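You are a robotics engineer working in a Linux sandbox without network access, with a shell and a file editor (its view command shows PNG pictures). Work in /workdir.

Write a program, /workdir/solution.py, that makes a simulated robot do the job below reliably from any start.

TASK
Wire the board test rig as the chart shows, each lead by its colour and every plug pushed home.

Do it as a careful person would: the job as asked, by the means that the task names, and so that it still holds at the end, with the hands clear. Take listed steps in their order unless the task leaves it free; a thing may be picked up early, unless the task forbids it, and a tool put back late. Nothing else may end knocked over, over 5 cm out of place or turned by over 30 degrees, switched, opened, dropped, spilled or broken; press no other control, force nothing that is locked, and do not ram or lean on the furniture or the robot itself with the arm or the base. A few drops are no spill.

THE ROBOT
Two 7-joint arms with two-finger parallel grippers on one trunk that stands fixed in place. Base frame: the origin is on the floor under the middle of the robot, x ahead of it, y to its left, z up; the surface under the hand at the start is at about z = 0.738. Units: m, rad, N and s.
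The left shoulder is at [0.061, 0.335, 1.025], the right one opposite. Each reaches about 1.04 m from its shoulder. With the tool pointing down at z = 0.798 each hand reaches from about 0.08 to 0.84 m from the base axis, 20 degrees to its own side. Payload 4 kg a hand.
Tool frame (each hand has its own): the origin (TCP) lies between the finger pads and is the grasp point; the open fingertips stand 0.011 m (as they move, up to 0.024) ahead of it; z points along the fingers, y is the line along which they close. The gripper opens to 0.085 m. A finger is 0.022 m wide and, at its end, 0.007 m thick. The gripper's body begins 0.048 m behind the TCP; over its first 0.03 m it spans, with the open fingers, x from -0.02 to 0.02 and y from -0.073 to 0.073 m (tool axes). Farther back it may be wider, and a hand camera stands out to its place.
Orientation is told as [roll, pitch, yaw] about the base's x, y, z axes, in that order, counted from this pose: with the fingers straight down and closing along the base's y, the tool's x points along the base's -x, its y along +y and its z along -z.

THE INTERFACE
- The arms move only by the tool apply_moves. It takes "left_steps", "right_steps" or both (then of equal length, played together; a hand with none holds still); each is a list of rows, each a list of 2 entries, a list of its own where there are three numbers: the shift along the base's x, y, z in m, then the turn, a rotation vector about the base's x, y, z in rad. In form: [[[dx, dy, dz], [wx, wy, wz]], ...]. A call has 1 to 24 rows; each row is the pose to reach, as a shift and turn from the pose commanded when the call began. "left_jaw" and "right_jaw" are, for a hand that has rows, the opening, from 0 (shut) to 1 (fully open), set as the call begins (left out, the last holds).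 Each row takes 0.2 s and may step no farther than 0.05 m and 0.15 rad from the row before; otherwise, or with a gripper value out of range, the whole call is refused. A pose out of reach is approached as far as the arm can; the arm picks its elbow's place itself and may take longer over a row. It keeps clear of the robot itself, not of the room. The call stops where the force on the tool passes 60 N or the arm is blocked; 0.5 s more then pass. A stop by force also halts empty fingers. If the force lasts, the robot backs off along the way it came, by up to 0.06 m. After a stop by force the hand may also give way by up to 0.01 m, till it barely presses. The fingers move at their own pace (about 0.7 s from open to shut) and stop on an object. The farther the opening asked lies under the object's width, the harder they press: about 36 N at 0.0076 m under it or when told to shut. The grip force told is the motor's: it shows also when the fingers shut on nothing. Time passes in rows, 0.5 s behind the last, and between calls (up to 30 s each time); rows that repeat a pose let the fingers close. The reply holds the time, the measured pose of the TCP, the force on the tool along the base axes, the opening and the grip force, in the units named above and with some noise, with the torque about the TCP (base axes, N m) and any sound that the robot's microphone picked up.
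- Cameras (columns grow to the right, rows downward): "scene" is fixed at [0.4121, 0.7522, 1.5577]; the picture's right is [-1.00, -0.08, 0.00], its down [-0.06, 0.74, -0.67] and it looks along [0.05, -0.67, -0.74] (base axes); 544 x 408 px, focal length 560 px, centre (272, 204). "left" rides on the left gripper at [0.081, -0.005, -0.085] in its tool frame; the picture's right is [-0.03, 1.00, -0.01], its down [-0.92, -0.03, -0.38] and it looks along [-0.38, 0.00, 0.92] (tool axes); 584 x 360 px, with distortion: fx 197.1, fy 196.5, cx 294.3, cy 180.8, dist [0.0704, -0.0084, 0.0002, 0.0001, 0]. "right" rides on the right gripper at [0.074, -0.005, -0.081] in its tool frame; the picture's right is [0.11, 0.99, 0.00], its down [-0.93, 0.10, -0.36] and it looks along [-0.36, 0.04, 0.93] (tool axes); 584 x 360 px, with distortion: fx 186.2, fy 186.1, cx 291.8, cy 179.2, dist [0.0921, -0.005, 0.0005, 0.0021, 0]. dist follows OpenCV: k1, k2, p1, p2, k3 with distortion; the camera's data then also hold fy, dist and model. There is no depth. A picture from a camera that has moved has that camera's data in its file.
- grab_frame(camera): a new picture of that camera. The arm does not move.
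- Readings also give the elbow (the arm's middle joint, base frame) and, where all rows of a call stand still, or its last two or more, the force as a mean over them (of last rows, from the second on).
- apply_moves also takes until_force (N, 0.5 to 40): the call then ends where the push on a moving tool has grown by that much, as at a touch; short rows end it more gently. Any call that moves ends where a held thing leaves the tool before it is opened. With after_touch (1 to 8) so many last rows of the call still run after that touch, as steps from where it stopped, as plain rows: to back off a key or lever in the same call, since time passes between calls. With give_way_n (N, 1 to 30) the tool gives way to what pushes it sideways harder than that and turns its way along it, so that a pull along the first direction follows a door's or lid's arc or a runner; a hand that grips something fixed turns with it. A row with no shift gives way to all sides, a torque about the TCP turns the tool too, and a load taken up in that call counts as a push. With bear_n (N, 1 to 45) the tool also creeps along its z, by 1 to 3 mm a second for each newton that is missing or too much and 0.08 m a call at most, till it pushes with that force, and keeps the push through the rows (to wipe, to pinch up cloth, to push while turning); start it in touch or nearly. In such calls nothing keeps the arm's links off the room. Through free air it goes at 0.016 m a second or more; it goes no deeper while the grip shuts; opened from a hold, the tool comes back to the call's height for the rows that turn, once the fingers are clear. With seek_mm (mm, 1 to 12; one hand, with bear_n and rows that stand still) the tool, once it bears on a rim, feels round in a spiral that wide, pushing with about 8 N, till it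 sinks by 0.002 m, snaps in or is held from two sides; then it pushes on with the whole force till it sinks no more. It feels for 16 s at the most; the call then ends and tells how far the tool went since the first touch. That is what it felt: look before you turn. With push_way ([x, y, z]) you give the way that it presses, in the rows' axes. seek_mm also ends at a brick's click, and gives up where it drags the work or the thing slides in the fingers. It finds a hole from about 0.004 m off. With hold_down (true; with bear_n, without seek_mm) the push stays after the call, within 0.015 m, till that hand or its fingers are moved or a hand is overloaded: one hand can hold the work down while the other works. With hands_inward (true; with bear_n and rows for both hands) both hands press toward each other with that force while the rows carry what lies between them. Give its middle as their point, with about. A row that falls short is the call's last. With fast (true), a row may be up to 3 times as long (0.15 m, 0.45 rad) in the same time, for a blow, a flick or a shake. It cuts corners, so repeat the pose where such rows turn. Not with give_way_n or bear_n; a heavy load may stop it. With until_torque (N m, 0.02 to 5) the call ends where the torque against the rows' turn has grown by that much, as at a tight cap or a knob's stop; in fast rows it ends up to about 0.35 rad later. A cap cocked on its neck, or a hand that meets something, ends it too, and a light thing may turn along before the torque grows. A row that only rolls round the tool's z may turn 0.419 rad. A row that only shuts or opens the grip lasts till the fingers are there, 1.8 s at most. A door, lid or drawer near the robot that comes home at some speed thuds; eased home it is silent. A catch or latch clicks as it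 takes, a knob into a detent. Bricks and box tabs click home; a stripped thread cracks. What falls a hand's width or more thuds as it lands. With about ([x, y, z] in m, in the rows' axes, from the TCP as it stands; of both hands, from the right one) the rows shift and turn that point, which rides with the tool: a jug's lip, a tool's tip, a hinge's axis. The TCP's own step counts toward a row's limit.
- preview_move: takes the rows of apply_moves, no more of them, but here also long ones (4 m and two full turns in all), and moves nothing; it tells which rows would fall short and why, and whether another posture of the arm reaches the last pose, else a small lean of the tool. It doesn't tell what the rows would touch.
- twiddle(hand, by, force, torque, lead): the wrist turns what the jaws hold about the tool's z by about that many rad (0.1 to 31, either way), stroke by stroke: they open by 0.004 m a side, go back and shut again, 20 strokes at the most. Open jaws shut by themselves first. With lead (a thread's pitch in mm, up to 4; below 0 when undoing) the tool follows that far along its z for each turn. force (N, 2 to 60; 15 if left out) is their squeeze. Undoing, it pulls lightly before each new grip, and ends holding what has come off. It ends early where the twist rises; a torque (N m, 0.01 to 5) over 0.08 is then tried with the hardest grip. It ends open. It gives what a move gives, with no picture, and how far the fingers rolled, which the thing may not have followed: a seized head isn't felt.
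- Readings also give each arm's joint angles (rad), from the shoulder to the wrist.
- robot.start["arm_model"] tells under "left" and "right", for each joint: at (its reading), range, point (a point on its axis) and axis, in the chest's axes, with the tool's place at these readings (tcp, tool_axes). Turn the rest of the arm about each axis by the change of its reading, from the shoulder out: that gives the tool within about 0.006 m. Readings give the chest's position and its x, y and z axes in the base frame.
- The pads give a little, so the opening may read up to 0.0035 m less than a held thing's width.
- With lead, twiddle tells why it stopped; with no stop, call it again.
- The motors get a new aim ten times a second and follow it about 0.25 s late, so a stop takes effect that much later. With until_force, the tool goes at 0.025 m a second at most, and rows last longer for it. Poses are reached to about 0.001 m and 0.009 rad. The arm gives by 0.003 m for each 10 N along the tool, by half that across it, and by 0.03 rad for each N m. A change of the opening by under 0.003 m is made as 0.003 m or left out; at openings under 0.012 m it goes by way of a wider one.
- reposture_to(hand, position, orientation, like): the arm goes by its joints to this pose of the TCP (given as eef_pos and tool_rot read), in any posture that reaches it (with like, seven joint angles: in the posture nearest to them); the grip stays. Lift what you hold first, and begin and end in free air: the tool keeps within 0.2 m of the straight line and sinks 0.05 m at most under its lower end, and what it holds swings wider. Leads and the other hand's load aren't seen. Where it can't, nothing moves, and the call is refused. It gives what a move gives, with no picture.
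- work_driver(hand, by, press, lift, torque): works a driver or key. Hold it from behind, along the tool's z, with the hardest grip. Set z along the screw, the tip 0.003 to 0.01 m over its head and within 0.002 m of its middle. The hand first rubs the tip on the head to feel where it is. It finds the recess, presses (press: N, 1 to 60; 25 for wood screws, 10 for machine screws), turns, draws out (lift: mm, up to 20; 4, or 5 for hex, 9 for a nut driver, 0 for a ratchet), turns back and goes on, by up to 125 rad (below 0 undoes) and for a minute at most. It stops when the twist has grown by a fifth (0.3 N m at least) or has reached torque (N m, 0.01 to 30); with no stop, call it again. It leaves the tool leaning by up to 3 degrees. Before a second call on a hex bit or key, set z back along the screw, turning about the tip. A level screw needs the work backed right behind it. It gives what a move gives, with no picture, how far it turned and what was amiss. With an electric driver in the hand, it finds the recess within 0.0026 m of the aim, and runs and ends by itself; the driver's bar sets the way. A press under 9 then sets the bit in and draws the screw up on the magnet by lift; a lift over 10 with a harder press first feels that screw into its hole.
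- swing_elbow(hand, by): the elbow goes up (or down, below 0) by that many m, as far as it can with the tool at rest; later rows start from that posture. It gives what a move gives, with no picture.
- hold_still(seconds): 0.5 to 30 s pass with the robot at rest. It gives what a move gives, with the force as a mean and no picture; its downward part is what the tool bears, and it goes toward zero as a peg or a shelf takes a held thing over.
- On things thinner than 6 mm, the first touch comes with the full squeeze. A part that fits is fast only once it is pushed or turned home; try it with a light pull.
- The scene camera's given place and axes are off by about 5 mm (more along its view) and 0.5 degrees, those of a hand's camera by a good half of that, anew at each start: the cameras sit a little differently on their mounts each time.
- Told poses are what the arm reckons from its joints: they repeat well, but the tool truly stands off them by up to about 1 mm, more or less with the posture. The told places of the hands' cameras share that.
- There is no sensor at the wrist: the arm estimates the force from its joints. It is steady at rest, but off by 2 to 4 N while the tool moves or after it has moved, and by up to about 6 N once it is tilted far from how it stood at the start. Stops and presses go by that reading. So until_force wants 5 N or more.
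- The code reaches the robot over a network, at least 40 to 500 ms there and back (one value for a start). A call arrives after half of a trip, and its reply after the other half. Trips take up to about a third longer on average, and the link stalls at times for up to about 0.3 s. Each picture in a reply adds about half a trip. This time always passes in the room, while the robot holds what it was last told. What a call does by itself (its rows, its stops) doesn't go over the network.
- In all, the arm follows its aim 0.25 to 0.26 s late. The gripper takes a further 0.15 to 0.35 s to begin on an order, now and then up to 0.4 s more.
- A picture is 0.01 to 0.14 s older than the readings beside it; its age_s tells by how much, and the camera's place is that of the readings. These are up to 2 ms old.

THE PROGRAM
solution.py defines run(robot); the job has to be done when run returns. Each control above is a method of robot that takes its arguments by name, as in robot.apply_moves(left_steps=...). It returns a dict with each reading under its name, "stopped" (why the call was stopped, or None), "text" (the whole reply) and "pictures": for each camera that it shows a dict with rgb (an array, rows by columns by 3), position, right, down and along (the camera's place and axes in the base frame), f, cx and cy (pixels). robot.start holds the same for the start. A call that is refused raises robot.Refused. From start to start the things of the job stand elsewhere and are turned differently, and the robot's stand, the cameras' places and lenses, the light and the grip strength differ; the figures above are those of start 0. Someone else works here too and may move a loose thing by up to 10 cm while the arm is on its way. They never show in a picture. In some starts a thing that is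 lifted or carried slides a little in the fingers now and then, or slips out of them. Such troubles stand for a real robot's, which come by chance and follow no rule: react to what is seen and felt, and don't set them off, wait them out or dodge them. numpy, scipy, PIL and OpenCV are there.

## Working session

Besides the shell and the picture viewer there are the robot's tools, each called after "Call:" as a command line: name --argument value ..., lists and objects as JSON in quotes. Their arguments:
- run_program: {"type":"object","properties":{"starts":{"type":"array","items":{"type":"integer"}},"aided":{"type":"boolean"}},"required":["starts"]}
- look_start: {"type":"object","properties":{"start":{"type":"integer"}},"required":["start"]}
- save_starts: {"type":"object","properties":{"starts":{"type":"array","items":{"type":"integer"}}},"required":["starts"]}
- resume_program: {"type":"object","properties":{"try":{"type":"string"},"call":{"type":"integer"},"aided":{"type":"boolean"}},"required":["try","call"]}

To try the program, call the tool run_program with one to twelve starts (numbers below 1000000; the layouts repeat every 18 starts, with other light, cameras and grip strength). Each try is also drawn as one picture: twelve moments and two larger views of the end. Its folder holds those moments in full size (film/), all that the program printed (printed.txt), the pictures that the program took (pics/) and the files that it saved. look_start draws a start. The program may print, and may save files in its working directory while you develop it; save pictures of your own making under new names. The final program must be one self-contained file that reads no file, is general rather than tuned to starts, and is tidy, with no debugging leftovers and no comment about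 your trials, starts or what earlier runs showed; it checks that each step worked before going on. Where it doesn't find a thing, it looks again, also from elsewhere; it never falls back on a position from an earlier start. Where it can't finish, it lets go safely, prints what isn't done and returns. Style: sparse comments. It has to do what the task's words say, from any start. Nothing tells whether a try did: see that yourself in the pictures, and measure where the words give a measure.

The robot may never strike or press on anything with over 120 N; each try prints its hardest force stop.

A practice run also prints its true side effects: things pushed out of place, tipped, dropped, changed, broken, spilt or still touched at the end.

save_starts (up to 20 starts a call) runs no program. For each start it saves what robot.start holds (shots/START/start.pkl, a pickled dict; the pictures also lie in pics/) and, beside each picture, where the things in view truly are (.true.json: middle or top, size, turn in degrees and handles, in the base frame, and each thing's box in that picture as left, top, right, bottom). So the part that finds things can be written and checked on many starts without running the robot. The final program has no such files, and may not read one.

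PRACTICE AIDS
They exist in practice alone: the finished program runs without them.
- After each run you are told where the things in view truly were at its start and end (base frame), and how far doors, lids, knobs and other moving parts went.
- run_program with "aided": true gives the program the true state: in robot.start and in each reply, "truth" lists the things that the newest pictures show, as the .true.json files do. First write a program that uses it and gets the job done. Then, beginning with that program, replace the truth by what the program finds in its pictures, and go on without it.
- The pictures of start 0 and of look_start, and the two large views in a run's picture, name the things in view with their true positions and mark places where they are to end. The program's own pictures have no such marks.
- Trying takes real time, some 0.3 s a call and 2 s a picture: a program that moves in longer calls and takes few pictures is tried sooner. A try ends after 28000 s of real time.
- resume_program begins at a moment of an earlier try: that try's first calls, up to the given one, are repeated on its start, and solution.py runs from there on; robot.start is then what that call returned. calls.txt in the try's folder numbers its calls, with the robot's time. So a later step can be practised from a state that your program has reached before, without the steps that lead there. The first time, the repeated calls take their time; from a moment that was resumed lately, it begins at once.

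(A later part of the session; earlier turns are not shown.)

```bash
cd /workdir && cat src/g_hands.py
```

```text
from f_survey import *

HANG = 0.37  # from a held plug down to the tip of the lead's loose end
PINCH = 0.0085  # how much of a plug's body the picking hand holds
SNAG = 7  # the pull (N) that tells that a lead is caught
DRAW = 0.7  # the slope at which a cord is drawn from under the board

# A plug in a hand: the front of its body in the tool's axes, and the tool's pitch at which its pin points down.
Hold = namedtuple("Hold", "hand kind nose lean")


def pinched(hand, kind):
    """Held from above by the front of its body, the pin on the camera's side."""
    clearance = -0.0004 if kind is CORD else 0.0007
    return Hold(hand, kind, np.array([PINCH - FINGER_HALF, 0, FINGER_END - kind.height / 2 + clearance]), -np.pi / 2)


def held_lengthwise(hand, kind, lean):
    """Held from behind by the rest of its body."""
    out = PINCH + 0.002 + FINGER_HALF * np.sin(lean)
    return Hold(hand, kind, np.array([-out * np.sin(lean), 0, FINGER_END + out * np.cos(lean)]), lean)


def nose_of(plug):
    return plug.centre + plug.axis * plug.kind.body / 2


def at_height(point, z):
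    return np.array([point[0], point[1], z])


def both_ways(yaw, goal):
    turn = wrap(goal - yaw)
    return yaw + turn, yaw + turn - np.copysign(2 * np.pi, turn)


def withdrawn(aim):
    return shifted(aim, aim_axes(aim) @ [0.01, 0, -0.1])


def offering(hold, point, yaw):
    """The aim that holds a plug out from the side, its rear tipped toward the robot so that the cord droops that way."""
    return aim_at(point, hold.nose, yaw, -1.4, 0.6 * SIDES[hold.hand])


def taking(hold, point, offer):
    """The way in to a plug that is held out; closing across the other hand's grip sets the plug straight."""
    ahead, over, _ = aim_axes(offer).T
    over = over * np.sign(over[2])
    yaw, pitch, roll = angles_of(np.column_stack([over, np.cross(ahead, over), ahead]), np.pi)
    at = aim_at(point, hold.nose, yaw, pitch + hold.lean, roll)
    return shifted(at, 0.06 * over - 0.04 * ahead), shifted(at, -0.012 * ahead), at


class Hands:
    """Picks plugs off the bench, passes them from hand to hand and pushes them home."""

    def __init__(self, body):
        self.body, self.room, self.hold, self.seated = body, body.room, None, {}

    def check_hold(self, hold):
        """A flat plug that lay askew may be held across its corners."""
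        width, kind = self.body.width(hold.hand), hold.kind
        if not kind.width - (0.0028 if kind is CORD else 0.0013) < width < kind.width + (0.0026 if kind.width > kind.height else 0.0013):
            raise Trouble("the %s hand doesn't hold it as it should" % hold.hand)

    def holding(self):
        return self.hold is not None and self.body.width(self.hold.hand) > 0.0005

    def follow(self, paths, costs):
        best = self.body.choose(self.hold.hand, paths, np.array(costs))
        self.body.travel(self.hold.hand, *paths[best])
        return best

    def draws(self, hold, plug, grip, anchor):
        """(cost, aims) that draw the cord out along the plug, if it may run under the rig's board."""
        rig, line = self.room.rig, nose_of(plug) - np.outer(np.linspace(0, 0.2, 21), plug.axis)
        near = line[self.room.from_board(line) < np.linspace(0.015, 0.05, 21)]
        if anchor is not None or not len(near):
            return []
        outward, found = rig.axes[:, 1] * np.sign(rig.local(plug.centre)[1]), []
        for cost, way in ((0, plug.axis + outward), (0.2, outward), (0.4, plug.axis)):
            yaw, slope = both_ways(grip[3], heading(way) + np.pi)[0], unit(way) * np.cos(DRAW) + UP * np.sin(DRAW)
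            found.append((cost, [aim_at(near[0] + length * slope, hold.nose, yaw, DRAW)
                                 for length in (max(np.linalg.norm(line[0] - near[0]), 0.08), 0.36)]))
        return found

    def meets(self, giver, anchor):
        """(cost, place) for passing a plug on, best first: so high that its lead hangs free, or near the lead's other end."""
        rig, found = self.room.rig, []
        handy = np.array([self.body.arms[giver].shoulder[0] + 0.47, rig.centre[1], 0])
        for ahead, aside in product((0, -0.08, 0.08), (0, -0.05, 0.05, -0.1, 0.1, 0.15)):
            by = np.array([ahead, SIDES[giver] * aside, 0])
            place = rig.centre + by + (HANG + 0.03) * UP if anchor is None else anchor + by + [0.05, -0.05 * SIDES[giver], 0.19]
            found.append((2 * np.linalg.norm((place - handy)[:2]) + 40 * (anchor is not None) * by @ by, place))
        return sorted(found, key=lambda meet: meet[0])

    def lifts(self, hold, start, anchor=None, draws=()):
        """Costs and paths up, till the lead hangs free or toward its other end's socket, and on to the other hand."""
        rig, up, found = self.room.rig, raised(start, 0.06), []
        if anchor is None:
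            aside = np.copysign(0.29, rig.local(start[:3])[1])
            tops = [rig.centre + self.room.bench.axes @ [x, aside, HANG] for x in (0.02, -0.06, -0.13)]
        else:
            tops = [at_height(anchor + share * (start[:3] - anchor), rig.top + 0.16) for share in (0.6, 0.3)]
        meet = self.meets(hold.hand, anchor)[0][1]
        meets = list(product((meet, meet - [0, 0.05 * SIDES[hold.hand], 0]), (0, -0.5, 0.5)))
        for (i, top), yaw, pitch in product(enumerate(tops), both_ways(start[3], GIVING_YAW[hold.hand]), (0, -0.4, -0.8)):
            high, offers = aim_at(top, hold.nose, yaw, pitch), [offering(hold, place, yaw + turn) for place, turn in meets]
            for (cost, aims), offer in product([*draws, (2 * bool(draws), [up, (2 * up + high) / 3])], offers):
                found.append((cost + 0.05 * i, [raised(start, 0.03), *aims, high, offer, withdrawn(offer)]))
        return zip(*found)

    def pick_plans(self, hand, plug, anchor):
        """Plans that begin with the camera straight over the plug's nose."""
        body, hold = self.body, pinched(hand, plug.kind)
        grip = aim_at(nose_of(plug), hold.nose, heading(plug.axis) + np.pi)
        view = aim_at(nose_of(plug) + 0.14 * UP, body.eyes[hand], grip[3])
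        if self.room.from_board(view[:3]) < 0.06:
            view[2] = self.room.rig.top + 0.07
        costs, lifts = self.lifts(hold, grip, anchor, self.draws(hold, plug, grip, anchor))
        return body.plan(hand, [[view, raised(grip, view[2] - grip[2]), grip, *lift] for lift in lifts], costs)

    def pick(self, hand, plug, opening, anchor):
        body, hold = self.body, pinched(hand, plug.kind)
        now = body.aims[hand]
        grip = aim_at(nose_of(plug), hold.nose, both_ways(now[3], heading(plug.axis) + np.pi)[0])
        above = raised(grip, now[2] - grip[2])
        costs, lifts = self.lifts(hold, grip, anchor, self.draws(hold, plug, grip, anchor))
        lift = lifts[body.choose(hand, [[above, grip, *lift] for lift in lifts], np.array(costs))]
        body.travel(hand, above, raised(grip, 0.022), jaw=opening, step=0.03)
        body.travel(hand, grip, step=0.005)
        if body.force(hand)[2] > 16:
            raise Trouble("a finger came down on something")
        body.grip(hand, 0)
        kind = min([CORD] if plug.kind is CORD else kinds_of(plug.colour), key=lambda kind: abs(kind.width - body.width(hand)))
        pos, axes = body.pose(hand)
        nose = (at_height(nose_of(plug), self.room.rig.table + kind.height / 2) - pos) @ axes
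        hold = hold._replace(kind=kind, nose=nose * [1, 0, 1])
        self.check_hold(hold)
        self.hold = hold
        if anchor is not None:
            body.travel(hand, *lift[:4], step=0.03)
        elif not self.pull(*lift[:4]):
            self.free_lead(grip)

    def pull(self, *aims):
        """Lifts a lead on with care; tells whether it came along."""
        came = self.body.move(self.hold.hand, *aims, step=0.045, until_force=SNAG)
        self.check_hold(self.hold)
        return came

    def free_lead(self, grip):
        """Gets out a lead that is caught under the board, or else lays its plug back."""
        body, hold, rig, back = self.body, self.hold, self.room.rig, (raised(grip, 0.04), raised(grip, 0.001))
        local = rig.local(grip[:3])
        edge, outward = rig.world(np.clip(local, *BOARD_BOX)), rig.axes[:, 1] * np.sign(local[1])
        outs = [aim_at(edge + 0.35 * (np.cos(slope) * rot_z(turn) @ outward + np.sin(slope) * UP), hold.nose, grip[3], pitch)
                for slope, turn, pitch in product((0.6, 0.9), (0, -0.5, 0.5, -1, 1), (0.4, 0))]
        try:
            body.travel(hold.hand, *back, step=0.015)
            with self.rig_tipped(other(hold.hand)):
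                out = outs[body.choose(hold.hand, [[back[0], out] for out in outs], 0.02 * np.arange(len(outs)))]
                came = self.pull(back[0], out)
            costs, lifts = self.lifts(hold, out)
            if not (came and self.pull(*lifts[body.choose(hold.hand, lifts, np.array(costs))][:4])):
                raise Trouble("the lead is caught")
        except Trouble:
            if self.holding():
                body.move(hold.hand, *back, step=0.015)
            self.let_go(hold.hand)
            raise

    @contextmanager
    def rig_tipped(self, hand):
        """Holds the rig's far end from this hand up by a finger's width, by the module there that the fingers can span."""
        body, rig, side = self.body, self.room.rig, -SIDES[hand]
        x0, x1 = np.divide(MODULES["adapter" if side > 0 else "ammeter"][0][:2], 1000)
        options = [(np.array([(x0 + x1) / 2, side * y, -0.018]), rig.yaw + np.pi + sign * side * np.pi / 2, sign * pitch)
                   for y, pitch in ((0.157, 0.3), (0.157, 0.45), (0.14, 0.45), (0.14, 0.6), (0.125, 0.65)) for sign in (-1, 1)]
        grips = [aim_at(rig.world(place), OPEN_TIPS, yaw, pitch) for place, yaw, pitch in options]
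        plans = body.plan(hand, [[raised(grip, 0.07), raised(grip, 0.025)] for grip in grips], 0.1 * np.arange(len(grips)))
        place, yaw, pitch = options[body.start_best(plans, jaw=FULL_OPENING).index]
        seen = self.room.follow_rig(body.look(hand)) or rig
        try:
            for play in (0, 0.0015, -0.0015, 0.003, -0.003):
                aim = aim_at(seen.world(place + [play, 0, 0]), OPEN_TIPS, yaw + seen.yaw - rig.yaw, pitch)
                body.travel(hand, raised(aim, 0.03), step=0.02)
                if body.move(hand, aim, until_force=12) or body.aims[hand][2] < aim[2] + 0.007:
                    body.grip(hand, 0)
                    break
            if not x1 - x0 - 0.005 < body.width(hand) < FULL_OPENING - 0.0003:
                raise Trouble("the rig can't be gripped")
            try:
                body.shift(hand, 0.022 * UP, step=0.003)
                yield
            finally:
                body.shift(hand, -0.02 * UP, step=0.003)
        finally:
            body.grip(hand, FULL_OPENING)
            body.shift(hand, 0.05 * UP, step=0.015)
            self.rise(hand)
            park(body, hand, body.aims[other(hand)][:3])

    def layings(self, hold, yaw, socket, place, poses):
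        """Paths that set a lead's hanging end down, for (turn from the arm's line, pitch) poses of the hand."""
        inward, paths = unit(at_height(self.room.rig.socket(socket) - place, 0)), []
        yaw = both_ways(yaw, heading(self.body.arms[hold.hand].shoulder - place))[0]
        for turn, pitch in poses:
            top = (place - (0.04 + 0.03 * pitch) * rot_z(yaw + turn)[:, 0]
                   + (0.24 + 0.045 * pitch + hold.kind.body + hold.kind.pin) * UP)
            points = [top + 0.02 * inward + 0.12 * UP, top + 0.02 * (UP - inward), top + 0.08 * inward - 0.06 * UP]
            paths.append([aim_at(point, hold.nose, yaw + turn, pitch + hold.lean) for point in points])
        return paths

    def lay_out(self, spots):
        """Sets the lead's hanging end down at one of the (cost, socket, place) spots; tells the place."""
        yaw, poses = self.body.aims[self.hold.hand][3], list(product((0, -0.6, 0.6, -1.3, 1.3), (0, 0.45, 0.85, 1.2)))
        paths = [path for _, socket, place in spots for path in self.layings(self.hold, yaw, socket, place, poses)]
        return spots[self.follow(paths, np.repeat([spot[0] for spot in spots], len(poses))) // len(poses)][2]

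    def socket_yaws(self, kind, yaw):
        """The yaws round the given one at which a hand can seat this kind of plug."""
        if kind not in USB_KINDS:
            return yaw + np.radians(np.arange(-120, 121, 30))
        slot = self.room.rig.yaw + np.pi / 2 * (kind.width < kind.height)
        return [turn for flip in (0, np.pi) for turn in both_ways(yaw, slot + flip) if abs(turn - yaw) < 4]

    def deliveries(self, hold, yaw, socket, slack):
        """(cost, path) to the socket, such that the cord's slack comes down to one side of it."""
        goal = self.room.rig.socket(socket)
        tip, aside, low = goal + hold.kind.pin * UP, at_height(slack, 0), min(slack[2], 0.05)
        return [(0.6 * (1 - share) - 0.4 * unit(aside) @ rot_z(turn)[:, 0],
                 [aim_at(tip + share * aside + slack[2] * UP, hold.nose, turn, hold.lean + 0.25)]
                 + [aim_at(point, hold.nose, turn, hold.lean) for point in (tip + share * aside + low * UP, tip + low * UP, goal)])
                for turn in self.socket_yaws(hold.kind, yaw) for share in (1, 0.5, 0)]

    def hold_out(self, socket, slack, spot, anchor):
        """Holds the plug out where the other hand can take it and deliver it; gives that hand's plans and holds."""
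        body, giving = self.body, self.hold
        taker, now = other(giving.hand), body.aims[giving.hand]
        holds = [held_lengthwise(taker, crosswise(giving.kind), lean) for lean in (0, 0.22, 0.44)]
        facing = both_ways(now[3], GIVING_YAW[giving.hand])[0]
        meets = list(product(self.meets(giving.hand, anchor), (0, -0.5, 0.5)))
        aims = [offering(giving, place, facing + turn) for (_, place), turn in meets]
        costs = np.array([cost + 0.2 * abs(turn) + body.ease(taker, taking(holds[0], place, aim)[0])
                          for ((cost, place), turn), aim in zip(meets, aims)])
        for limit in (3, 3.5, 4, 5, np.inf, np.inf):
            best = body.choose(giving.hand, [[aim, withdrawn(aim)] for aim in aims], costs)
            body.travel(giving.hand, aims[best])
            (pos, axes), options = body.pose(giving.hand), []
            for hold in holds:
                way = taking(hold, pos + axes @ giving.nose, aims[best])
                yaw = way[0][3]
                detours = [[]] if spot is None else self.layings(hold, yaw, socket, spot, [(-0.6, 0.45), (0.6, 0.45), (0, 1.2)])
                options += [(hold, cost + 2 * hold.lean, [*way, *detour, *path])
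                            for detour in detours for cost, path in self.deliveries(hold, yaw, socket, slack)]
            plans = body.plan(taker, [option[2] for option in options], [option[1] for option in options], rival=False)
            if any(plan.cost < limit for plan in plans):
                return plans, [option[0] for option in options]
            costs += np.exp(-np.linalg.norm((aims - aims[best]) / [0.1, 0.1, 0.1, 1, 1, 1], axis=1))
        raise Trouble("the hands find no place to pass the plug")

    def hand_over(self, socket, slack, spot=None, anchor=None):
        """The other hand takes the plug from behind, so that it can push along it."""
        body, giver, taker = self.body, self.hold.hand, other(self.hold.hand)
        plans, holds = self.hold_out(socket, slack, spot, anchor)
        plan = body.start_best(plans, jaw=0.044)
        self.check_hold(self.hold)
        aside, behind, at = plan.path[:3]
        body.travel(taker, (aside + 3 * behind) / 4, behind, (behind + at) / 2, at, step=0.02)
        body.grip(taker, 0)
        try:
            self.check_hold(holds[plan.index])
        except Trouble:
            body.grip(taker, 0.044)
            body.travel(taker, behind, aside, step=0.02)
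            raise
        body.grip(giver, 0.03)
        self.hold = holds[plan.index]
        body.move(giver, withdrawn(body.aims[giver]), step=0.025)
        self.check_hold(self.hold)
        park(body, giver, max(plan.path, key=lambda aim: SIDES[giver] * aim[1])[:3])

    def insert(self, socket, slack):
        body, hold, rig = self.body, self.hold, None
        hand = hold.hand
        for _ in range(3):
            if rig is not self.room.rig:
                rig = self.room.rig
                costs, paths = zip(*self.deliveries(hold, body.aims[hand][3], socket, slack))
                *path, home = paths[body.choose(hand, paths, np.array(costs))]
                body.travel(hand, *path, raised(home, hold.kind.pin + 0.03))
                view = body.look(hand)
                ring, score = find_ring(view, self.room.follow_rig(view) or rig, socket, 0.006)
        if score > 0.6:
            home = shifted(home, ring - rig.socket(socket))
        self.seated[socket], mouth = (hold, home[3]), raised(home, hold.kind.pin + 0.0005)
        for stir, seek, force in ((0, 4, 28), (0.016, 6, 34), (0.02, 7, 45)):
            body.travel(hand, raised(mouth, 0.005), step=0.01)
            if stir:  # the pin pushes aside any cord that lies in the way
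                spiral = [shifted(mouth, min(turn / 6, 1) * stir * rot_z(turn)[:, 0]) for turn in np.linspace(0, 12.5, 20)]
                body.travel(hand, *spiral, raised(mouth, 0.002))
            if self.push_home(home, 0.003 if stir else 0.0013, seek, force):
                return
            body.move(hand, raised(body.aims[hand], mouth[2] + 0.008 - body.aims[hand][2]), step=0.004)
            body.resync(hand)
        raise Trouble("the plug didn't go into " + socket)

    def push_home(self, home, entered, seek, force):
        """Feels for the socket unless the pin has entered that far, and pushes; tells whether the plug snapped in."""
        body, hand, snaps = self.body, self.hold.hand, self.body.heard.count("snap")

        def bear(**options):
            body.move(hand, *[body.aims[hand]] * 4, push_way=[0, 0, -1], **options)
            depth = home[2] + self.hold.kind.pin - body.pose(hand)[0][2]
            body.unload(hand)
            return depth

        if bear(bear_n=8) < entered and bear(bear_n=10, seek_mm=seek) > 0.0013:
            # With its pin in the socket, a plug that has turned in the fingers is set upright again.
            across = rot_z(home[3])[:, 0]
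            body.shift(hand, across * (across @ (home - body.aims[hand])[:3]), step=0.002)
        bear(bear_n=force, give_way_n=3)
        return body.heard.count("snap") > snaps

    def unplug(self, socket):
        """Pulls a plug out again and lifts its lead clear."""
        body, (hold, yaw), goal = self.body, self.seated[socket], self.room.rig.socket(socket)
        hand, yaws = hold.hand, self.socket_yaws(hold.kind, yaw)
        paths = [[aim_at(goal + height * UP, hold.nose, turn, hold.lean + tilt)
                  for height, tilt in ((0.1, 0), (0, 0), (0.035, 0), (HANG - 0.05, 0.5))] for turn in yaws]
        park(body, other(hand), goal)
        _, home, out, high = body.start_best(body.plan(hand, paths, np.abs(yaws - yaw)), jaw=hold.kind.width + 0.012).path
        body.travel(hand, home, until_force=15)
        body.grip(hand, 0)
        self.check_hold(hold)
        self.hold = hold
        body.travel(hand, out, step=0.003)
        self.check_hold(hold)
        del self.room.filled[socket]
        body.heard = ""
        if not self.pull(high):
            raise Trouble("the lead is caught")

    def rise(self, hand):
        """Goes up, and back where the arm would be too short."""
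        body, arm = self.body, self.body.arms[hand]
        aim = raised(body.aims[hand], max(self.room.rig.top + 0.15 - body.aims[hand][2], 0))
        span = aim[:3] - arm.hand * aim_axes(aim)[:, 2] - arm.shoulder
        excess = max(np.linalg.norm(span) + 0.025 - arm.upper - arm.fore, 0)
        body.move(hand, shifted(aim, -1.2 * excess * unit(at_height(span, 0))), step=0.025)
        body.resync(hand)

    def let_go(self, hand):
        self.hold = None
        self.body.grip(hand, self.body.width(hand) + 0.012)
        self.rise(hand)

    def leave_plug(self):
        """Draws the fingers off a seated plug, away from its cord, or another way where they catch."""
        body, hand, self.hold = self.body, self.hold.hand, None
        start, opening = body.aims[hand], body.width(hand) + 0.014
        body.grip(hand, opening)
        for way in ([-0.02, 0, 0], [0.015, 0, 0], [-0.01, 0.012, 0], [-0.01, -0.012, 0]):
            clear = shifted(start, rot_z(start[3]) @ way + 0.025 * UP)
            if body.move(hand, (clear + 3 * raised(start, 0.012)) / 4, clear, raised(clear, 0.045), until_force=6) or not body.state["stopped"]:
                break
            body.move(hand, raised(start, 0.012), step=0.01)
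        self.rise(hand)

    def put_down(self, lines, height):
        """Comes down from this height along one of the (cost, first place, last place) lines and lets go."""
        hold, rig = self.hold, self.room.rig
        now, paths, costs = self.body.aims[hold.hand], [], []
        pitches = (0, -0.3) if hold.lean < 0 else (1.0, 0.7)
        for (cost, first, last), turn, pitch in product(lines, (0, -0.7, 0.7, -1.5, 1.5, -2.3, 2.3), pitches):
            low = 0.009 + hold.kind.pin * np.cos(pitch - hold.lean)
            points = [at_height(first, rig.table + height), at_height(last, rig.table + low + 0.03), at_height(last, rig.table + low)]
            paths.append([raised(now, max(rig.top + 0.15 - now[2], 0))] + [aim_at(point, hold.nose, now[3] + turn, pitch) for point in points])
            costs.append(cost)
        self.follow(paths, costs)
        self.let_go(hold.hand)
```

```bash
cd /workdir && cat src/h_job.py
```

```text
from g_hands import *

# Leads whose loops can hang off the rig's edges come first.
ORDER = ["grey", "white", "green", "blue", "black", "red", "yellow"]
MOST_SETBACKS = 8


class Job:
    def __init__(self, body, wiring):
        self.body, self.room, self.hands, self.wiring = body, body.room, Hands(body), wiring
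        self.grounds, self.loose_ends, self.tried, self.bad_spots = [], {}, defaultdict(list), defaultdict(list)
        self.colour, self.setbacks = None, dict.fromkeys(wiring, 0)

    def free_sockets(self, colour):
        return [name for name in self.wiring[colour] if name not in self.room.filled]

    def anchor(self, colour):
        """The socket that already holds one end of this lead, if any."""
        return next((name for name in self.wiring[colour] if name in self.room.filled), None)

    def open_leads(self):
        return [colour for colour in ORDER if self.free_sockets(colour) and self.setbacks[colour] < MOST_SETBACKS]

    def side_of(self, point):
        return "left" if self.room.rig.local(point)[1] > 0 else "right"

    def look_down(self, point, distance):
        hand = self.side_of(point)
        park(self.body, other(hand), point)
        yaws = np.degrees(GIVING_YAW[hand] + self.room.bench.yaw) + np.array([0, 30, -30, 90, -90, 180])
        return Ground(self.body.look_at(hand, at_height(point, self.room.rig.table), distance, yaws, [5, -10], 0.12), self.room)

    def look_around(self):
        """Looks at the bench on both sides of the rig, from elsewhere after each setback."""
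        x, y = [(0.03, 0.33), (0.13, 0.28), (-0.05, 0.28), (0.05, 0.4)][sum(self.setbacks.values()) % 4]
        self.grounds = [self.look_down(self.room.rig.centre + self.room.bench.axes @ [x, SIDES[side] * y, 0], 0.32)
                        for side in sorted(HANDS, key=lambda hand: self.body.aims[hand][2])]

    def places(self, colour):
        """Places on the bench where this lead's plugs can be picked up again, and what speaks against each."""
        room = self.room
        grid = plane_grid(at_height(room.rig.centre, room.rig.table), 0.3, 0.55, 0.002, room.bench.yaw)
        taken, hidden = zip(*[clutter(ground, grid, set(ORDER) - {colour}) for ground in self.grounds])
        crowding = cv2.blur(25.0 * np.any(taken, 0) + 4 * np.all(hidden, 0), (41, 41))[::10, ::10].ravel()
        places = grid[::10, ::10].reshape(-1, 3)
        reach = np.min([np.linalg.norm((places - arm.shoulder)[:, :2], axis=1) for arm in self.body.arms.values()], 0)
        margin = np.minimum.reduce([room.on_bench(places), room.from_board(places) - 0.03,
                                    room.distance(places + 0.15 * UP) - 0.04, 0.75 - reach])
        costs = crowding + 20 * np.maximum(0.11 - margin, 0) + 10 * np.maximum(0.26 - room.bench.local(places)[:, 1], 0)
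        return places[margin > 0.06], costs[margin > 0.06]

    def spots(self, colour, sockets, hand=None):
        """The best places for the loose end of a lead that a hand takes to one of these sockets, as (cost, socket, place)."""
        room, (places, costs), found = self.room, self.places(colour), []
        for place in self.bad_spots[colour]:
            costs += np.exp(-np.linalg.norm((places - place)[:, :2], axis=1) ** 2 / 0.04 ** 2)
        if hand:
            own, others = [np.linalg.norm((places - self.body.arms[arm].shoulder)[:, :2], axis=1) for arm in (hand, other(hand))]
            costs += 80 * np.maximum(own - 0.78, 0) ** 2 + 15 * np.maximum(0.42 - others, 0)
        for socket in sockets:
            foot = at_height(room.rig.socket(socket), room.rig.table)
            length = np.linalg.norm(places - foot, axis=1)
            totals = costs + 6 * length * np.mean(room.from_board(np.linspace(foot, places, 20)) < 0, 0) + 5 * (0.27 - length)
            found += [(totals[i], socket, places[i]) for i in np.flatnonzero((0.17 < length) & (length < 0.27))]
        if not found:
            raise Trouble("there is no room for the lead's loose end")
        found.sort(key=lambda spot: spot[0])
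        best = found[:1]
        for spot in found:
            if (spot[1] == best[0][1] and self.side_of(spot[2]) == self.side_of(best[0][2])
                    and all(np.linalg.norm(spot[2] - kept[2]) > 0.035 for kept in best)):
                best.append(spot)
        return best[:15]

    def lines(self):
        """The best stretches of bench for a whole lead, as (cost, first place, last place)."""
        (places, costs), found = self.places(self.colour), []
        for place, cost in zip(places[::2], costs[::2]):
            totals = costs + 30 * np.abs(np.linalg.norm(places - place, axis=1) - 0.16)
            away = np.linalg.norm((place - self.loose_ends[self.colour])[:2])
            found.append((cost + totals.min() + 3 * away, places[totals.argmin()], place))
        return sorted(found, key=lambda line: line[0])[:60]

    def take(self, options):
        """Picks up the most promising of the (promise, plug) options that a hand can get at; tells whether there was one."""
        def tries(plug):
            return sum(np.linalg.norm(plug.centre - place) < 0.008 for place in self.tried[plug.colour])

        options = sorted(options, key=lambda option: 0.2 * tries(option[1]) - option[0])
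        for plug in [plug for _, plug in options if tries(plug) <= self.setbacks[plug.colour] // 3][:6]:
            hand, socket = self.side_of(plug.centre), self.anchor(plug.colour)
            anchor = socket and self.room.rig.socket(socket)
            plans = self.hands.pick_plans(hand, plug, anchor)
            if plans:
                self.colour, self.loose_ends[plug.colour] = plug.colour, plug.centre
                self.tried[plug.colour].append(plug.centre)
                self.body.start_best(plans, jaw=0.025)
                self.hands.pick(hand, *self.inspect(hand, plug), anchor)
                return True
        return False

    def inspect(self, hand, plug):
        """A plug or a piece of cord as it shows from close by, and the opening for it."""
        ground = Ground(self.body.look(hand), self.room)
        if plug.kind is CORD:
            for cord in sorted(find_cords(ground, plug.colour), key=lambda cord: np.linalg.norm(cord.centre - plug.centre)):
                if np.linalg.norm(cord.centre - plug.centre) < 0.03:
                    return cord._replace(axis=cord.axis * np.sign(cord.axis @ plug.axis)), 0.014
        else:
            close = refit(ground, plug, 0.008, [plug.colour])
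            if close.score > 0.6:
                return close, finger_room(ground, close)[1]
        raise Trouble("it isn't where it seemed to be")

    def take_plug(self, grounds, costs):
        """Takes a plug that lies free, of one of the colours that costs are given for."""
        options = []
        for ground in grounds:
            for plug in find_plugs(ground, list(costs)):
                crowding = finger_room(ground, plug)[0]
                if plug.score > 0.65 and crowding < 0.1:
                    options.append((plug.score - 2 * crowding + 0.05 * (plug.kind.name == "wide") - costs[plug.colour], plug))
        return self.take(options)

    def take_cord(self, colours):
        """Takes a lead by its cord, if possible a little behind a plug."""
        options, plugs = [], [plug for ground in self.grounds for plug in find_plugs(ground, colours)]
        for ground, colour in product(self.grounds, colours):
            for cord in find_cords(ground, colour):
                way = min((plug.centre - cord.centre for plug in plugs if plug.colour == colour),
                          key=np.linalg.norm, default=0.15 * unit(cord.centre - self.room.rig.centre))
                cord = cord._replace(axis=cord.axis * np.copysign(1, cord.axis @ way))
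                options.append((cord.score - 4 * abs(np.linalg.norm(way) - 0.06), cord))
        return self.take(options)

    def plug_in(self, socket, slack):
        self.hands.insert(socket, slack)
        self.room.filled[socket] = self.colour
        self.hands.leave_plug()
        if "pop" in self.body.heard:
            raise Trouble("a plug was heard coming out")

    def toward(self, socket, place):
        return 0.04 * unit(at_height(place - self.room.rig.socket(socket), 0)) + 0.035 * UP

    def seat_first(self, spots):
        socket = spots[0][1]
        self.loose_ends[self.colour] = place = self.hands.lay_out(spots)
        self.plug_in(socket, self.toward(socket, place))

    def begin_lead(self):
        self.look_around()
        costs = {colour: 0.15 * self.spots(colour, self.wiring[colour])[0][0] + 0.03 * ORDER.index(colour) + 0.05 * self.setbacks[colour]
                 for colour in self.open_leads()}
        if not self.take_plug(self.grounds, costs):
            self.take_cord(self.open_leads())
            raise Trouble("no plug lies free")
        sockets, hold = self.wiring[self.colour], self.hands.hold
        spots = self.spots(self.colour, {"wide": sockets[:1], "slim": sockets[1:]}.get(hold.kind.name, sockets), other(hold.hand))
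        _, socket, place = spots[0]
        self.hands.hand_over(socket, self.toward(socket, place), spot=place)
        self.seat_first(spots)

    def slack_side(self, first, second):
        """The side of the line between two sockets where a loop of cord covers the fewest empty ones."""
        rig = self.room.rig
        side, middle = unit(np.cross(UP, rig.socket(second) - rig.socket(first))), (rig.socket(first) + rig.socket(second)) / 2
        empty = np.array([rig.socket(name) for name in SOCKETS if name not in self.room.filled]) - middle
        return min((side, -side), key=lambda way: np.exp(-np.linalg.norm(empty - 0.07 * way, axis=1) ** 2 / 0.08 ** 2).sum())

    def finish_lead(self):
        colour, place = self.colour, self.loose_ends[self.colour]
        anchor, (socket,) = self.anchor(colour), self.free_sockets(colour)
        if not self.take_plug([self.look_down(place, 0.22)], {colour: 0}):
            self.look_around()
            if not self.take_plug(self.grounds, {colour: 0}):
                self.bad_spots[colour].append(place)
                self.hands.unplug(anchor)
                self.seat_first(self.spots(colour, [anchor], self.hands.hold.hand))
                raise Trouble("its second plug had to be laid out anew")
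        slack = 0.08 * self.slack_side(anchor, socket) + 0.11 * UP
        self.hands.hand_over(socket, slack, anchor=self.room.rig.socket(anchor))
        self.plug_in(socket, slack)

    def lay_aside(self):
        """Lays the lead that is in hand where it can be taken up afresh."""
        hand, anchor = self.hands.hold.hand, self.anchor(self.colour)
        park(self.body, other(hand), self.loose_ends[self.colour])
        if anchor:
            self.hands.put_down([(cost, place, place) for cost, _, place in self.spots(self.colour, [anchor], hand)], 0.17)
        else:
            self.hands.put_down(self.lines(), HANG + 0.03)
        self.loose_ends[self.colour] = self.body.aims[hand][:3]

    def clear_hands(self):
        for hand in HANDS:
            self.hands.let_go(hand)
        for hand in HANDS:
            park(self.body, hand, self.room.rig.centre)

    def check_rig(self):
        """Sees whether the rig has been moved, and which plug is out if one was heard coming out."""
        body, room = self.body, self.room
        hand = min(HANDS, key=lambda hand: np.linalg.norm(body.arms[hand].shoulder - room.rig.centre))
        park(body, other(hand), room.rig.centre)
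        yaws = np.degrees(room.rig.yaw) + np.array([180, 160, 200])
        view = body.look_at(hand, room.rig.world([-0.03, 0, 0]), 0.28, yaws, [25, 40], 0.05)
        rig = room.follow_rig(view) or room.rig
        bareness = {name: room.rig_top.bareness(view, rig, name) for name in room.filled}
        for name in sorted(bareness, key=bareness.get, reverse=True)[:body.heard.count("pop")]:
            del room.filled[name]
        body.heard = ""

    def attempt(self, step):
        try:
            step()
        except Trouble as trouble:
            print("Setback with the %s lead: %s." % (self.colour, trouble))
            return False
        return True

    def work(self):
        while self.open_leads():
            self.colour = max(self.open_leads(), key=lambda colour: self.anchor(colour) is not None)
            if not self.attempt(self.finish_lead if self.anchor(self.colour) else self.begin_lead):
                self.setbacks[self.colour] += 1
                if self.hands.holding():
                    self.attempt(self.lay_aside)
                self.attempt(self.clear_hands)
                self.attempt(self.check_rig)
            elif not self.open_leads():
                self.attempt(self.check_rig)
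        self.attempt(self.clear_hands)


def run(robot):
    body = Body(robot, robot.start)
    wiring = survey(body)
    if wiring is None:
        print("Not done: no lead is wired, as the rig and its chart couldn't be made out.")
        return
    job = Job(body, wiring)
    job.work()
    for colour in wiring:
        if job.free_sockets(colour):
            print("Not done: the %s lead isn't in %s." % (colour, " and ".join(job.free_sockets(colour))))
```

```bash
cd /workdir && cat src/d_motion.py
```

```text
from c_arm import *

FULL_OPENING = 0.085
FINGER_END, FINGER_HALF, OPEN_TIPS = 0.0237, 0.011, 0.012 * UP
STORED = (0.53, 0.98, 0.45)  # from where on, and how high, instruments fill the bench's far left corner
GIVE = np.array([0.00015, 0.00015, 0.00028])  # m per N
# Spheres (x, y, z, radius) that cover the hand behind its fingertips, in the tool's axes.
HAND_SPHERES = np.array([
    [0, 0.018, -0.012, 0.012], [0, -0.018, -0.012, 0.012], [0, 0.035, -0.045, 0.02], [0, -0.035, -0.045, 0.02],
    [0, 0.05, -0.075, 0.022], [0, -0.05, -0.075, 0.022], [0, 0, -0.05, 0.02], [0, 0, -0.095, 0.04],
    [0, 0, -0.135, 0.045], [0, 0, -0.185, 0.047], [0, 0, -0.245, 0.05], [0, 0, -0.31, 0.06],
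    [0.084, 0, -0.097, 0.024], [0.055, 0.025, -0.16, 0.028], [0.055, -0.025, -0.16, 0.028], [-0.05, 0, -0.1, 0.022]])
ARM_RADII = np.concatenate([HAND_SPHERES[:, 3], [0.05, 0.05, 0.055, 0.075, 0.07, 0.065, 0.065, 0.07]])

Plan = namedtuple("Plan", "cost hand index path posture way")


def other(hand):
    return HANDS[1 - HANDS.index(hand)]


def aim_axes(aim):
    """Tool axes of aims given as (x, y, z, yaw, pitch, roll); with pitch over 0 the camera is uppermost."""
    aim = np.asarray(aim)
    turn = Rotation.from_euler("ZXY", aim.reshape(-1, 6)[:, [3, 5, 4]])
    return turn.as_matrix().reshape(aim.shape[:-1] + (3, 3)) @ DOWN


def angles_of(axes, near_yaw):
    yaw, roll, pitch = Rotation.from_matrix(axes @ DOWN).as_euler("ZXY")
    return near_yaw + wrap(yaw - near_yaw), pitch, roll


def aim_at(point, held, yaw, pitch=0.0, roll=0.0):
    """The aim that brings a point given in the tool's axes to a point in the room."""
    aim = np.array([*point, yaw, pitch, roll])
    return shifted(aim, -aim_axes(aim) @ held)


def shifted(aim, by):
    return np.asarray(aim) + [*by, 0, 0, 0]


def raised(aim, height):
    return shifted(aim, height * UP)


def box_distance(points, half):
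    d = np.abs(points) - half
    return np.linalg.norm(np.maximum(d, 0), axis=-1) + np.minimum(d.max(-1), 0)


def spheres(points, tool):
    hand = points[:, 7, None] + HAND_SPHERES[:, :3] @ tool.transpose(0, 2, 1)
    share = np.array([0.25, 0.5, 0.75, 1])[:, None]
    links = [points[:, a, None] + (points[:, b] - points[:, a])[:, None] * share for a, b in ((5, 3), (3, 1))]
    return np.concatenate([hand] + links, 1)


class Room:
    """What the arms keep clear of. The bench's frame lies at its near right corner, the chart's at its foot."""

    def __init__(self, rig, bench, chart):
        self.rig, self.bench, self.chart = rig, bench, chart
        self.filled, self.pale, self.rig_top = {}, None, None

    def follow_rig(self, view):
        """Takes the rig's pose from a picture if it has been moved; tells the pose that the picture shows, if any."""
        seen = self.rig_top.locate(view, self.rig)
        if seen and np.linalg.norm(seen.world(MODULE_BOX) - self.rig.world(MODULE_BOX), axis=1).max() > 0.005:
            self.rig = seen
        return seen

    def on_bench(self, points):
        """How far points are inside the edges of the bench's top."""
        local = self.bench.local(points)[..., :2]
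        return np.minimum(local, [BENCH_DEPTH, BENCH_WIDTH] - local).min(-1)

    def from_board(self, points):
        return box_distance(self.rig.local(points)[..., :2], BOARD_BOX[1, :2])

    def distance(self, points):
        rig = self.rig
        local = rig.local(points)
        gaps = [points[..., 2] - rig.table, box_distance(local + [0, 0, 0.05], [0.103, 0.173, 0.05])]
        for name in self.filled:
            gaps.append(box_distance(points - rig.socket(name), [0, 0, 0.035]) - 0.007)
        x, y, z = np.moveaxis(self.chart.local(points), -1, 0)
        face = z * np.sin(CHART_LEAN) - x * np.cos(CHART_LEAN)
        gaps.append(np.maximum.reduce([face, np.abs(y) - CHART_WIDTH / 2, z - 0.27]) - 0.012)
        x, y, z = np.moveaxis(self.bench.local(points), -1, 0)
        gaps.append(y - np.interp(z, [0.3, 0.5], [0.008, 0.03]))
        gaps.append(np.maximum.reduce([STORED[0] - x, STORED[1] - y, z - STORED[2]]))
        gaps.append(np.hypot(points[..., 0] + 0.03, points[..., 1]) - 0.06)
        return np.minimum.reduce(gaps)


class Body:
    """The robot's two arms: where they are aimed, and how they get elsewhere."""

    def __init__(self, robot, start):
        self.robot, self.state, self.room, self.heard = robot, start, None, ""
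        self.arms = {h: Arm(start["arm_model"][h], start["chest position"]) for h in HANDS}
        self.mounts = {h: np.zeros(6) for h in HANDS}
        self.told, self.aims, self.eyes = {}, {h: np.zeros(6) for h in HANDS}, {}
        for hand in HANDS:
            self.resync(hand)
            pos, axes = self.pose(hand)
            self.eyes[hand] = (start["pictures"][hand]["position"] - pos) @ axes

    def call(self, control, **arguments):
        try:
            self.state = getattr(self.robot, control)(**arguments)
        except self.robot.Refused as refusal:
            raise Trouble("a move was refused: %s" % refusal)
        self.heard += str(self.state.get("heard") or "")

    def pose(self, hand):
        turn = Rotation.from_euler("xyz", self.state[hand + "_tool_rot"]).as_matrix()
        return np.array(self.state[hand + "_eef_pos"]), turn @ DOWN

    def joints(self, hand):
        return np.array(self.state[hand + "_joint angles"])

    def width(self, hand):
        return self.state[hand + "_width"]

    def force(self, hand):
        return np.array(self.state[hand + "_wrist_force"])

    def resync(self, hand):
        pos, axes = self.told[hand] = self.pose(hand)
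        self.aims[hand] = np.array([*pos, *angles_of(axes, self.aims[hand][3])])

    def look(self, camera):
        view = View(self.robot.grab_frame(camera=camera)["pictures"][camera])
        if camera in HANDS:
            view = corrected(view, self.mounts[camera])
            view.tool, view.width = self.pose(camera), self.width(camera)
        return view

    def move(self, hand, *aims, step=0.04, jaw=None, **options):
        """Goes straight from aim to aim; tells whether the hand got there unstopped."""
        rows, last = [], self.aims[hand]
        for aim in aims:
            d = np.asarray(aim) - last
            count = int(max(np.linalg.norm(d[:3]) / step, np.hypot(abs(d[3]) + abs(d[4]), d[5]) / 0.145)) + 1
            rows += [last + d * (i + 1) / count for i in range(count)]
            last = rows[-1]
        if jaw is not None:
            options[hand + "_jaw"] = min(jaw / FULL_OPENING, 1.0)
        for chunk in np.array_split(rows, -(-len(rows) // 24)):
            pos, axes = self.told[hand]
            steps = [[(row[:3] - pos).tolist(), rotvec(aim_axes(row) @ axes.T).tolist()] for row in chunk]
            self.call("apply_moves", **{hand + "_steps": steps}, **options)
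            self.aims[hand], self.told[hand] = chunk[-1], (chunk[-1][:3], aim_axes(chunk[-1]))
            if self.state["stopped"] or "out of reach" in self.state["text"]:
                self.resync(hand)
                return False
        return True

    def travel(self, hand, *aims, **options):
        if not self.move(hand, *aims, **options):
            raise Trouble("the %s hand didn't get there: %s" % (hand, self.state["stopped"] or "out of reach"))

    def shift(self, hand, by, **options):
        return self.move(hand, shifted(self.aims[hand], by), **options)

    def unload(self, hand):
        """Takes back what the arm has given under a push."""
        self.resync(hand)
        if np.linalg.norm(self.force(hand)) > 6:
            self.shift(hand, self.force(hand) * GIVE)
            self.resync(hand)

    def grip(self, hand, opening):
        self.shift(hand, [0, 0, 0], jaw=opening)

    def risk(self, hand, q, rival=None):
        """A cost for each posture: small in the open, infinite where it would touch or pass a joint's end."""
        arm = self.arms[hand]
        points, hinges, tool = arm.forward(q)
        centres = spheres(points, tool)
        gaps = self.room.distance(centres) - ARM_RADII
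        near_hand, near_room = gaps[:, :16].min(1), gaps[:, 16:].min(1)
        near_arm = (box_distance(centres[:, :16] - arm.shoulder, [0, 0, 0.15]) - ARM_RADII[:16]).min(1) - 0.09
        if rival is not False:
            rival = self.joints(other(hand)) if rival is None else rival
            others = spheres(*self.arms[other(hand)].forward(rival[None])[::2])[0]
            squares = (centres ** 2).sum(-1)[..., None] + (others ** 2).sum(-1) - 2 * centres @ others.T
            apart = np.sqrt(np.abs(squares)) - ARM_RADII - ARM_RADII[:, None]
            near_arm = np.minimum(near_arm, apart.min((1, 2)) - 0.015)
        # With the upper arm upright, the elbow may swing to any side.
        margins = np.array([near_hand / 0.015, near_room / 0.06, near_arm / 0.04, arm.slack(q) / 0.2, q[:, 3] / 0.6, np.abs(q[:, 1]) / 0.25])
        cost = [1, 1.5, 1, 1, 1, 3 if hand == "right" else 0.5] @ np.maximum(1 - margins, 0)
        return np.where(margins.min(0) < 0, np.inf, cost + 0.5 * hinges[:, 3, 2] ** 4 + 0.04 * q[:, 0] ** 2)

    def simulate_leg(self, hand, q, begin, end, grace, rival):
        """As simulate, for one straight move; its first steps of grace may be risky."""
        arm, d, worst, travel = self.arms[hand], end - begin, np.zeros(len(q)), np.zeros(len(q))
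        counts = np.ceil(np.maximum(np.linalg.norm(d[:, :3], axis=1) / 0.04, np.linalg.norm(d[:, 3:], axis=1) / 0.2))
        for i in range(1, int(counts.max(initial=0)) + 1):
            live = np.flatnonzero(np.isfinite(worst) & (counts >= i))
            if not len(live):
                break
            aims = begin[live] + d[live] * (i / counts[live, None])
            new, reached = arm.settle(q[live], aims[:, :3], aim_axes(aims))
            jump = np.abs(new - q[live]).max(1)
            cost = np.where(reached & (jump < 0.7), self.risk(hand, new, rival) + 4 * np.maximum(jump - 0.35, 0), np.inf)
            worst[live] = np.maximum(worst[live], np.where(grace[live] >= i, np.minimum(cost, 3), cost))
            travel[live] += jump
            q[live] = new
        return q, worst, travel

    def simulate(self, hand, q, paths, rival=None):
        """Where the arm's joints end up along each path of aims, the worst risk on it, and their travel."""
        arm, q = self.arms[hand], q.copy()
        wrists = np.linalg.norm(paths[..., :3] - arm.hand * aim_axes(paths)[..., 2] - arm.shoulder, axis=-1)
        worst, travel = np.where(wrists.max(1) < arm.upper + arm.fore + 0.005, 0, np.inf), np.zeros(len(q))
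        grace = 2 * (np.isinf(self.risk(hand, q, rival)) | (q[:, 3] < 0.25))
        for begin, end in zip(paths.swapaxes(0, 1), paths.swapaxes(0, 1)[1:]):
            live = np.flatnonzero(np.isfinite(worst))
            _, firsts, same = np.unique(np.hstack([q, end])[live], axis=0, return_index=True, return_inverse=True)
            some = live[firsts]
            ends, risks, travels = self.simulate_leg(hand, q[some], begin[some], end[some], (grace * (travel == 0))[some], rival)
            q[live], worst[live], travel[live] = ends[same], np.maximum(worst[live], risks[same]), travel[live] + travels[same]
        return q, worst, travel

    def approaches(self, hand, aim):
        """Ways from the present aim to another: straight or over the top, turning either way round."""
        now, ways = self.aims[hand], []
        turn = wrap(aim[3] - now[3])
        for yaw in (now[3] + turn, now[3] + turn - np.copysign(2 * np.pi, turn)):
            end = np.array([*aim[:3], yaw, *aim[4:]])
            far = np.linalg.norm(end[:2] - now[:2]) > 0.06 or abs(yaw - now[3]) > 0.6
            height = self.room.rig.top + 0.13 if far else 0
            ways.append([now] + [raised(a, max(height - a[2], 0)) for a in (now, end)] + [end])
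        return np.array(ways)

    def ease(self, hand, aim):
        """The least risk of any posture at this aim, the other arm left aside."""
        return self.risk(hand, self.arms[hand].inverse(aim[:3], aim_axes(aim)), False).min(initial=np.inf)

    def plan(self, hand, paths, costs, rival=None):
        """Ranks the ways to take up and follow one of the paths, if need be in another posture."""
        arm, now = self.arms[hand], self.joints(hand)
        paths = np.array(paths, float)
        firsts, which = np.unique(paths[:, 0], axis=0, return_inverse=True)

        def ranked(starts):
            options = [(i, *start) for k, *start in starts if np.isfinite(start[2]) for i in np.flatnonzero(which == k)]
            if not options:
                return []
            index, postures, ways, efforts = zip(*options)
            _, risks, travels = self.simulate(hand, np.array(postures), paths[list(index)], rival)
            totals = np.take(costs, index) + efforts + risks + 0.05 * travels
            return [Plan(totals[i], hand, index[i], paths[index[i]], postures[i], ways[i])
                    for i in np.argsort(totals) if np.isfinite(totals[i])]

        ways = np.concatenate([self.approaches(hand, aim) for aim in firsts])
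        ends, risks, travels = self.simulate(hand, np.tile(now, (len(ways), 1)), ways)
        plans = ranked([(i // 2, ends[i], ways[i], 0.5 * risks[i] + 0.08 * travels[i]) for i in range(len(ways))])
        if not (plans and plans[0].cost < min(costs) + 1.4):
            postures = [arm.inverse(aim[:3], aim_axes(aim)) for aim in firsts]
            plans += ranked([(k, q, None, 0.9 + 0.5 * risk + 0.2 * np.abs(q - now).max())
                             for k, some in enumerate(postures) for q, risk in zip(some, self.risk(hand, some))])
        return plans

    def joint_route(self, hand, goal):
        """Postures to pass on the way to another, such that the hand stays high and clear."""
        arm, now = self.arms[hand], self.joints(hand)
        ends = arm.forward(np.array([now, goal]))[0][:, 7]
        rng = np.random.default_rng(0)
        vias = (now + goal) / 2 + rng.normal(size=(150, 7)) * np.linspace(0, 1, 150)[:, None] * [1, 0.6, 1, 0.6, 1, 1, 0.5]
        share = np.linspace(0, 1, 13)[1:, None, None]
        q = np.concatenate([now + (vias - now) * share, vias + (goal - vias) * share])
        flat = q.reshape(-1, 7)
        points, _, tool = arm.forward(flat)
        from_ends = np.linalg.norm(points[:, 7, None] - ends, axis=-1)
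        floor = np.minimum((ends[:, 2] - 0.012 + 0.5 * from_ends).min(1), self.room.rig.top + 0.12)
        wide = (points[:, 7, 2] < floor) | (points[:, 7, 0] < 0.2) | (np.abs(points[:, 5:, 1]).max(1) > 0.65)
        risks = np.where(wide, np.inf, self.risk(hand, flat)).reshape(q.shape[:2]).max(0)
        totals = risks + 0.3 * (np.abs(vias - now).max(1) + np.abs(goal - vias).max(1)) + np.linspace(0, 0.3, 150)
        best = totals.argmin()
        if not np.isfinite(totals[best]):
            return None
        track = np.concatenate([ends[:1], points[:, 7].reshape(len(q), -1, 3)[:, best]])
        stops = [0]
        while stops[-1] < len(q):
            a = stops[-1]
            b = len(q) if best == 0 or a >= len(share) else len(share)
            while b > a + 1 and (np.linalg.norm(track[a:b + 1] - np.linspace(track[a], track[b], b + 1 - a), axis=1).max() > 0.12
                                 or track[a:b + 1, 2].min() < min(track[a, 2], track[b, 2]) - 0.03):
                b -= 1
            stops.append(b)
        return q[np.array(stops[1:]) - 1, best]

    def take_up(self, plan, jaw):
        """Brings the arm to a plan's first aim in the plan's posture."""
        hand, aim = plan.hand, plan.path[0]
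        if plan.way is not None:
            self.travel(hand, *plan.way[1:], jaw=jaw)
        else:
            route = self.joint_route(hand, plan.posture)
            if route is None:
                return False
            self.grip(hand, jaw)
            points, _, tools = self.arms[hand].forward(route)
            points[-1, 7], tools[-1] = aim[:3], aim_axes(aim)
            for q, pos, axes in zip(route, points[:, 7], tools):
                self.call("reposture_to", hand=hand, position=pos.tolist(), like=q.tolist(),
                          orientation=Rotation.from_matrix(axes @ DOWN).as_euler("xyz").tolist())
                self.resync(hand)
                if self.state["stopped"]:
                    raise Trouble("the %s arm was stopped on its way" % hand)
        self.aims[hand], self.told[hand] = aim.copy(), (aim[:3], aim_axes(aim))
        return True

    def start_best(self, plans, jaw=None):
        for plan in sorted(plans, key=lambda plan: plan.cost)[:60]:
            if self.take_up(plan, jaw):
                return plan
        raise Trouble("no arm can get there")

    def go(self, hand, aims, costs, jaw=None):
        """Goes to the best of several aims."""
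        return self.start_best(self.plan(hand, np.array(aims)[:, None], costs), jaw)

    def choose(self, hand, paths, costs, rival=None):
        """The index of the best path that goes on from the present aim and posture."""
        paths = np.array([[self.aims[hand], *path] for path in paths])
        _, risks, travels = self.simulate(hand, np.tile(self.joints(hand), (len(paths), 1)), paths, rival)
        totals = costs + risks + 0.05 * travels
        if not np.isfinite(totals.min()):
            raise Trouble("the %s arm finds no clear way on" % hand)
        return totals.argmin()

    def look_at(self, hand, point, distance, yaws, pitches, slant=0.38):
        """A picture of a point, seen at a slant to the tool's z; earlier yaws and pitches (degrees) are liked better."""
        target = self.eyes[hand] + distance * rot_y(-slant) @ UP
        aims = [aim_at(point, target, *np.radians([yaw, pitch])) for yaw in yaws for pitch in pitches]
        self.go(hand, aims, [0.25 * (i + j) for i in range(len(yaws)) for j in range(len(pitches))], jaw=0.02)
        return self.look(hand)
```

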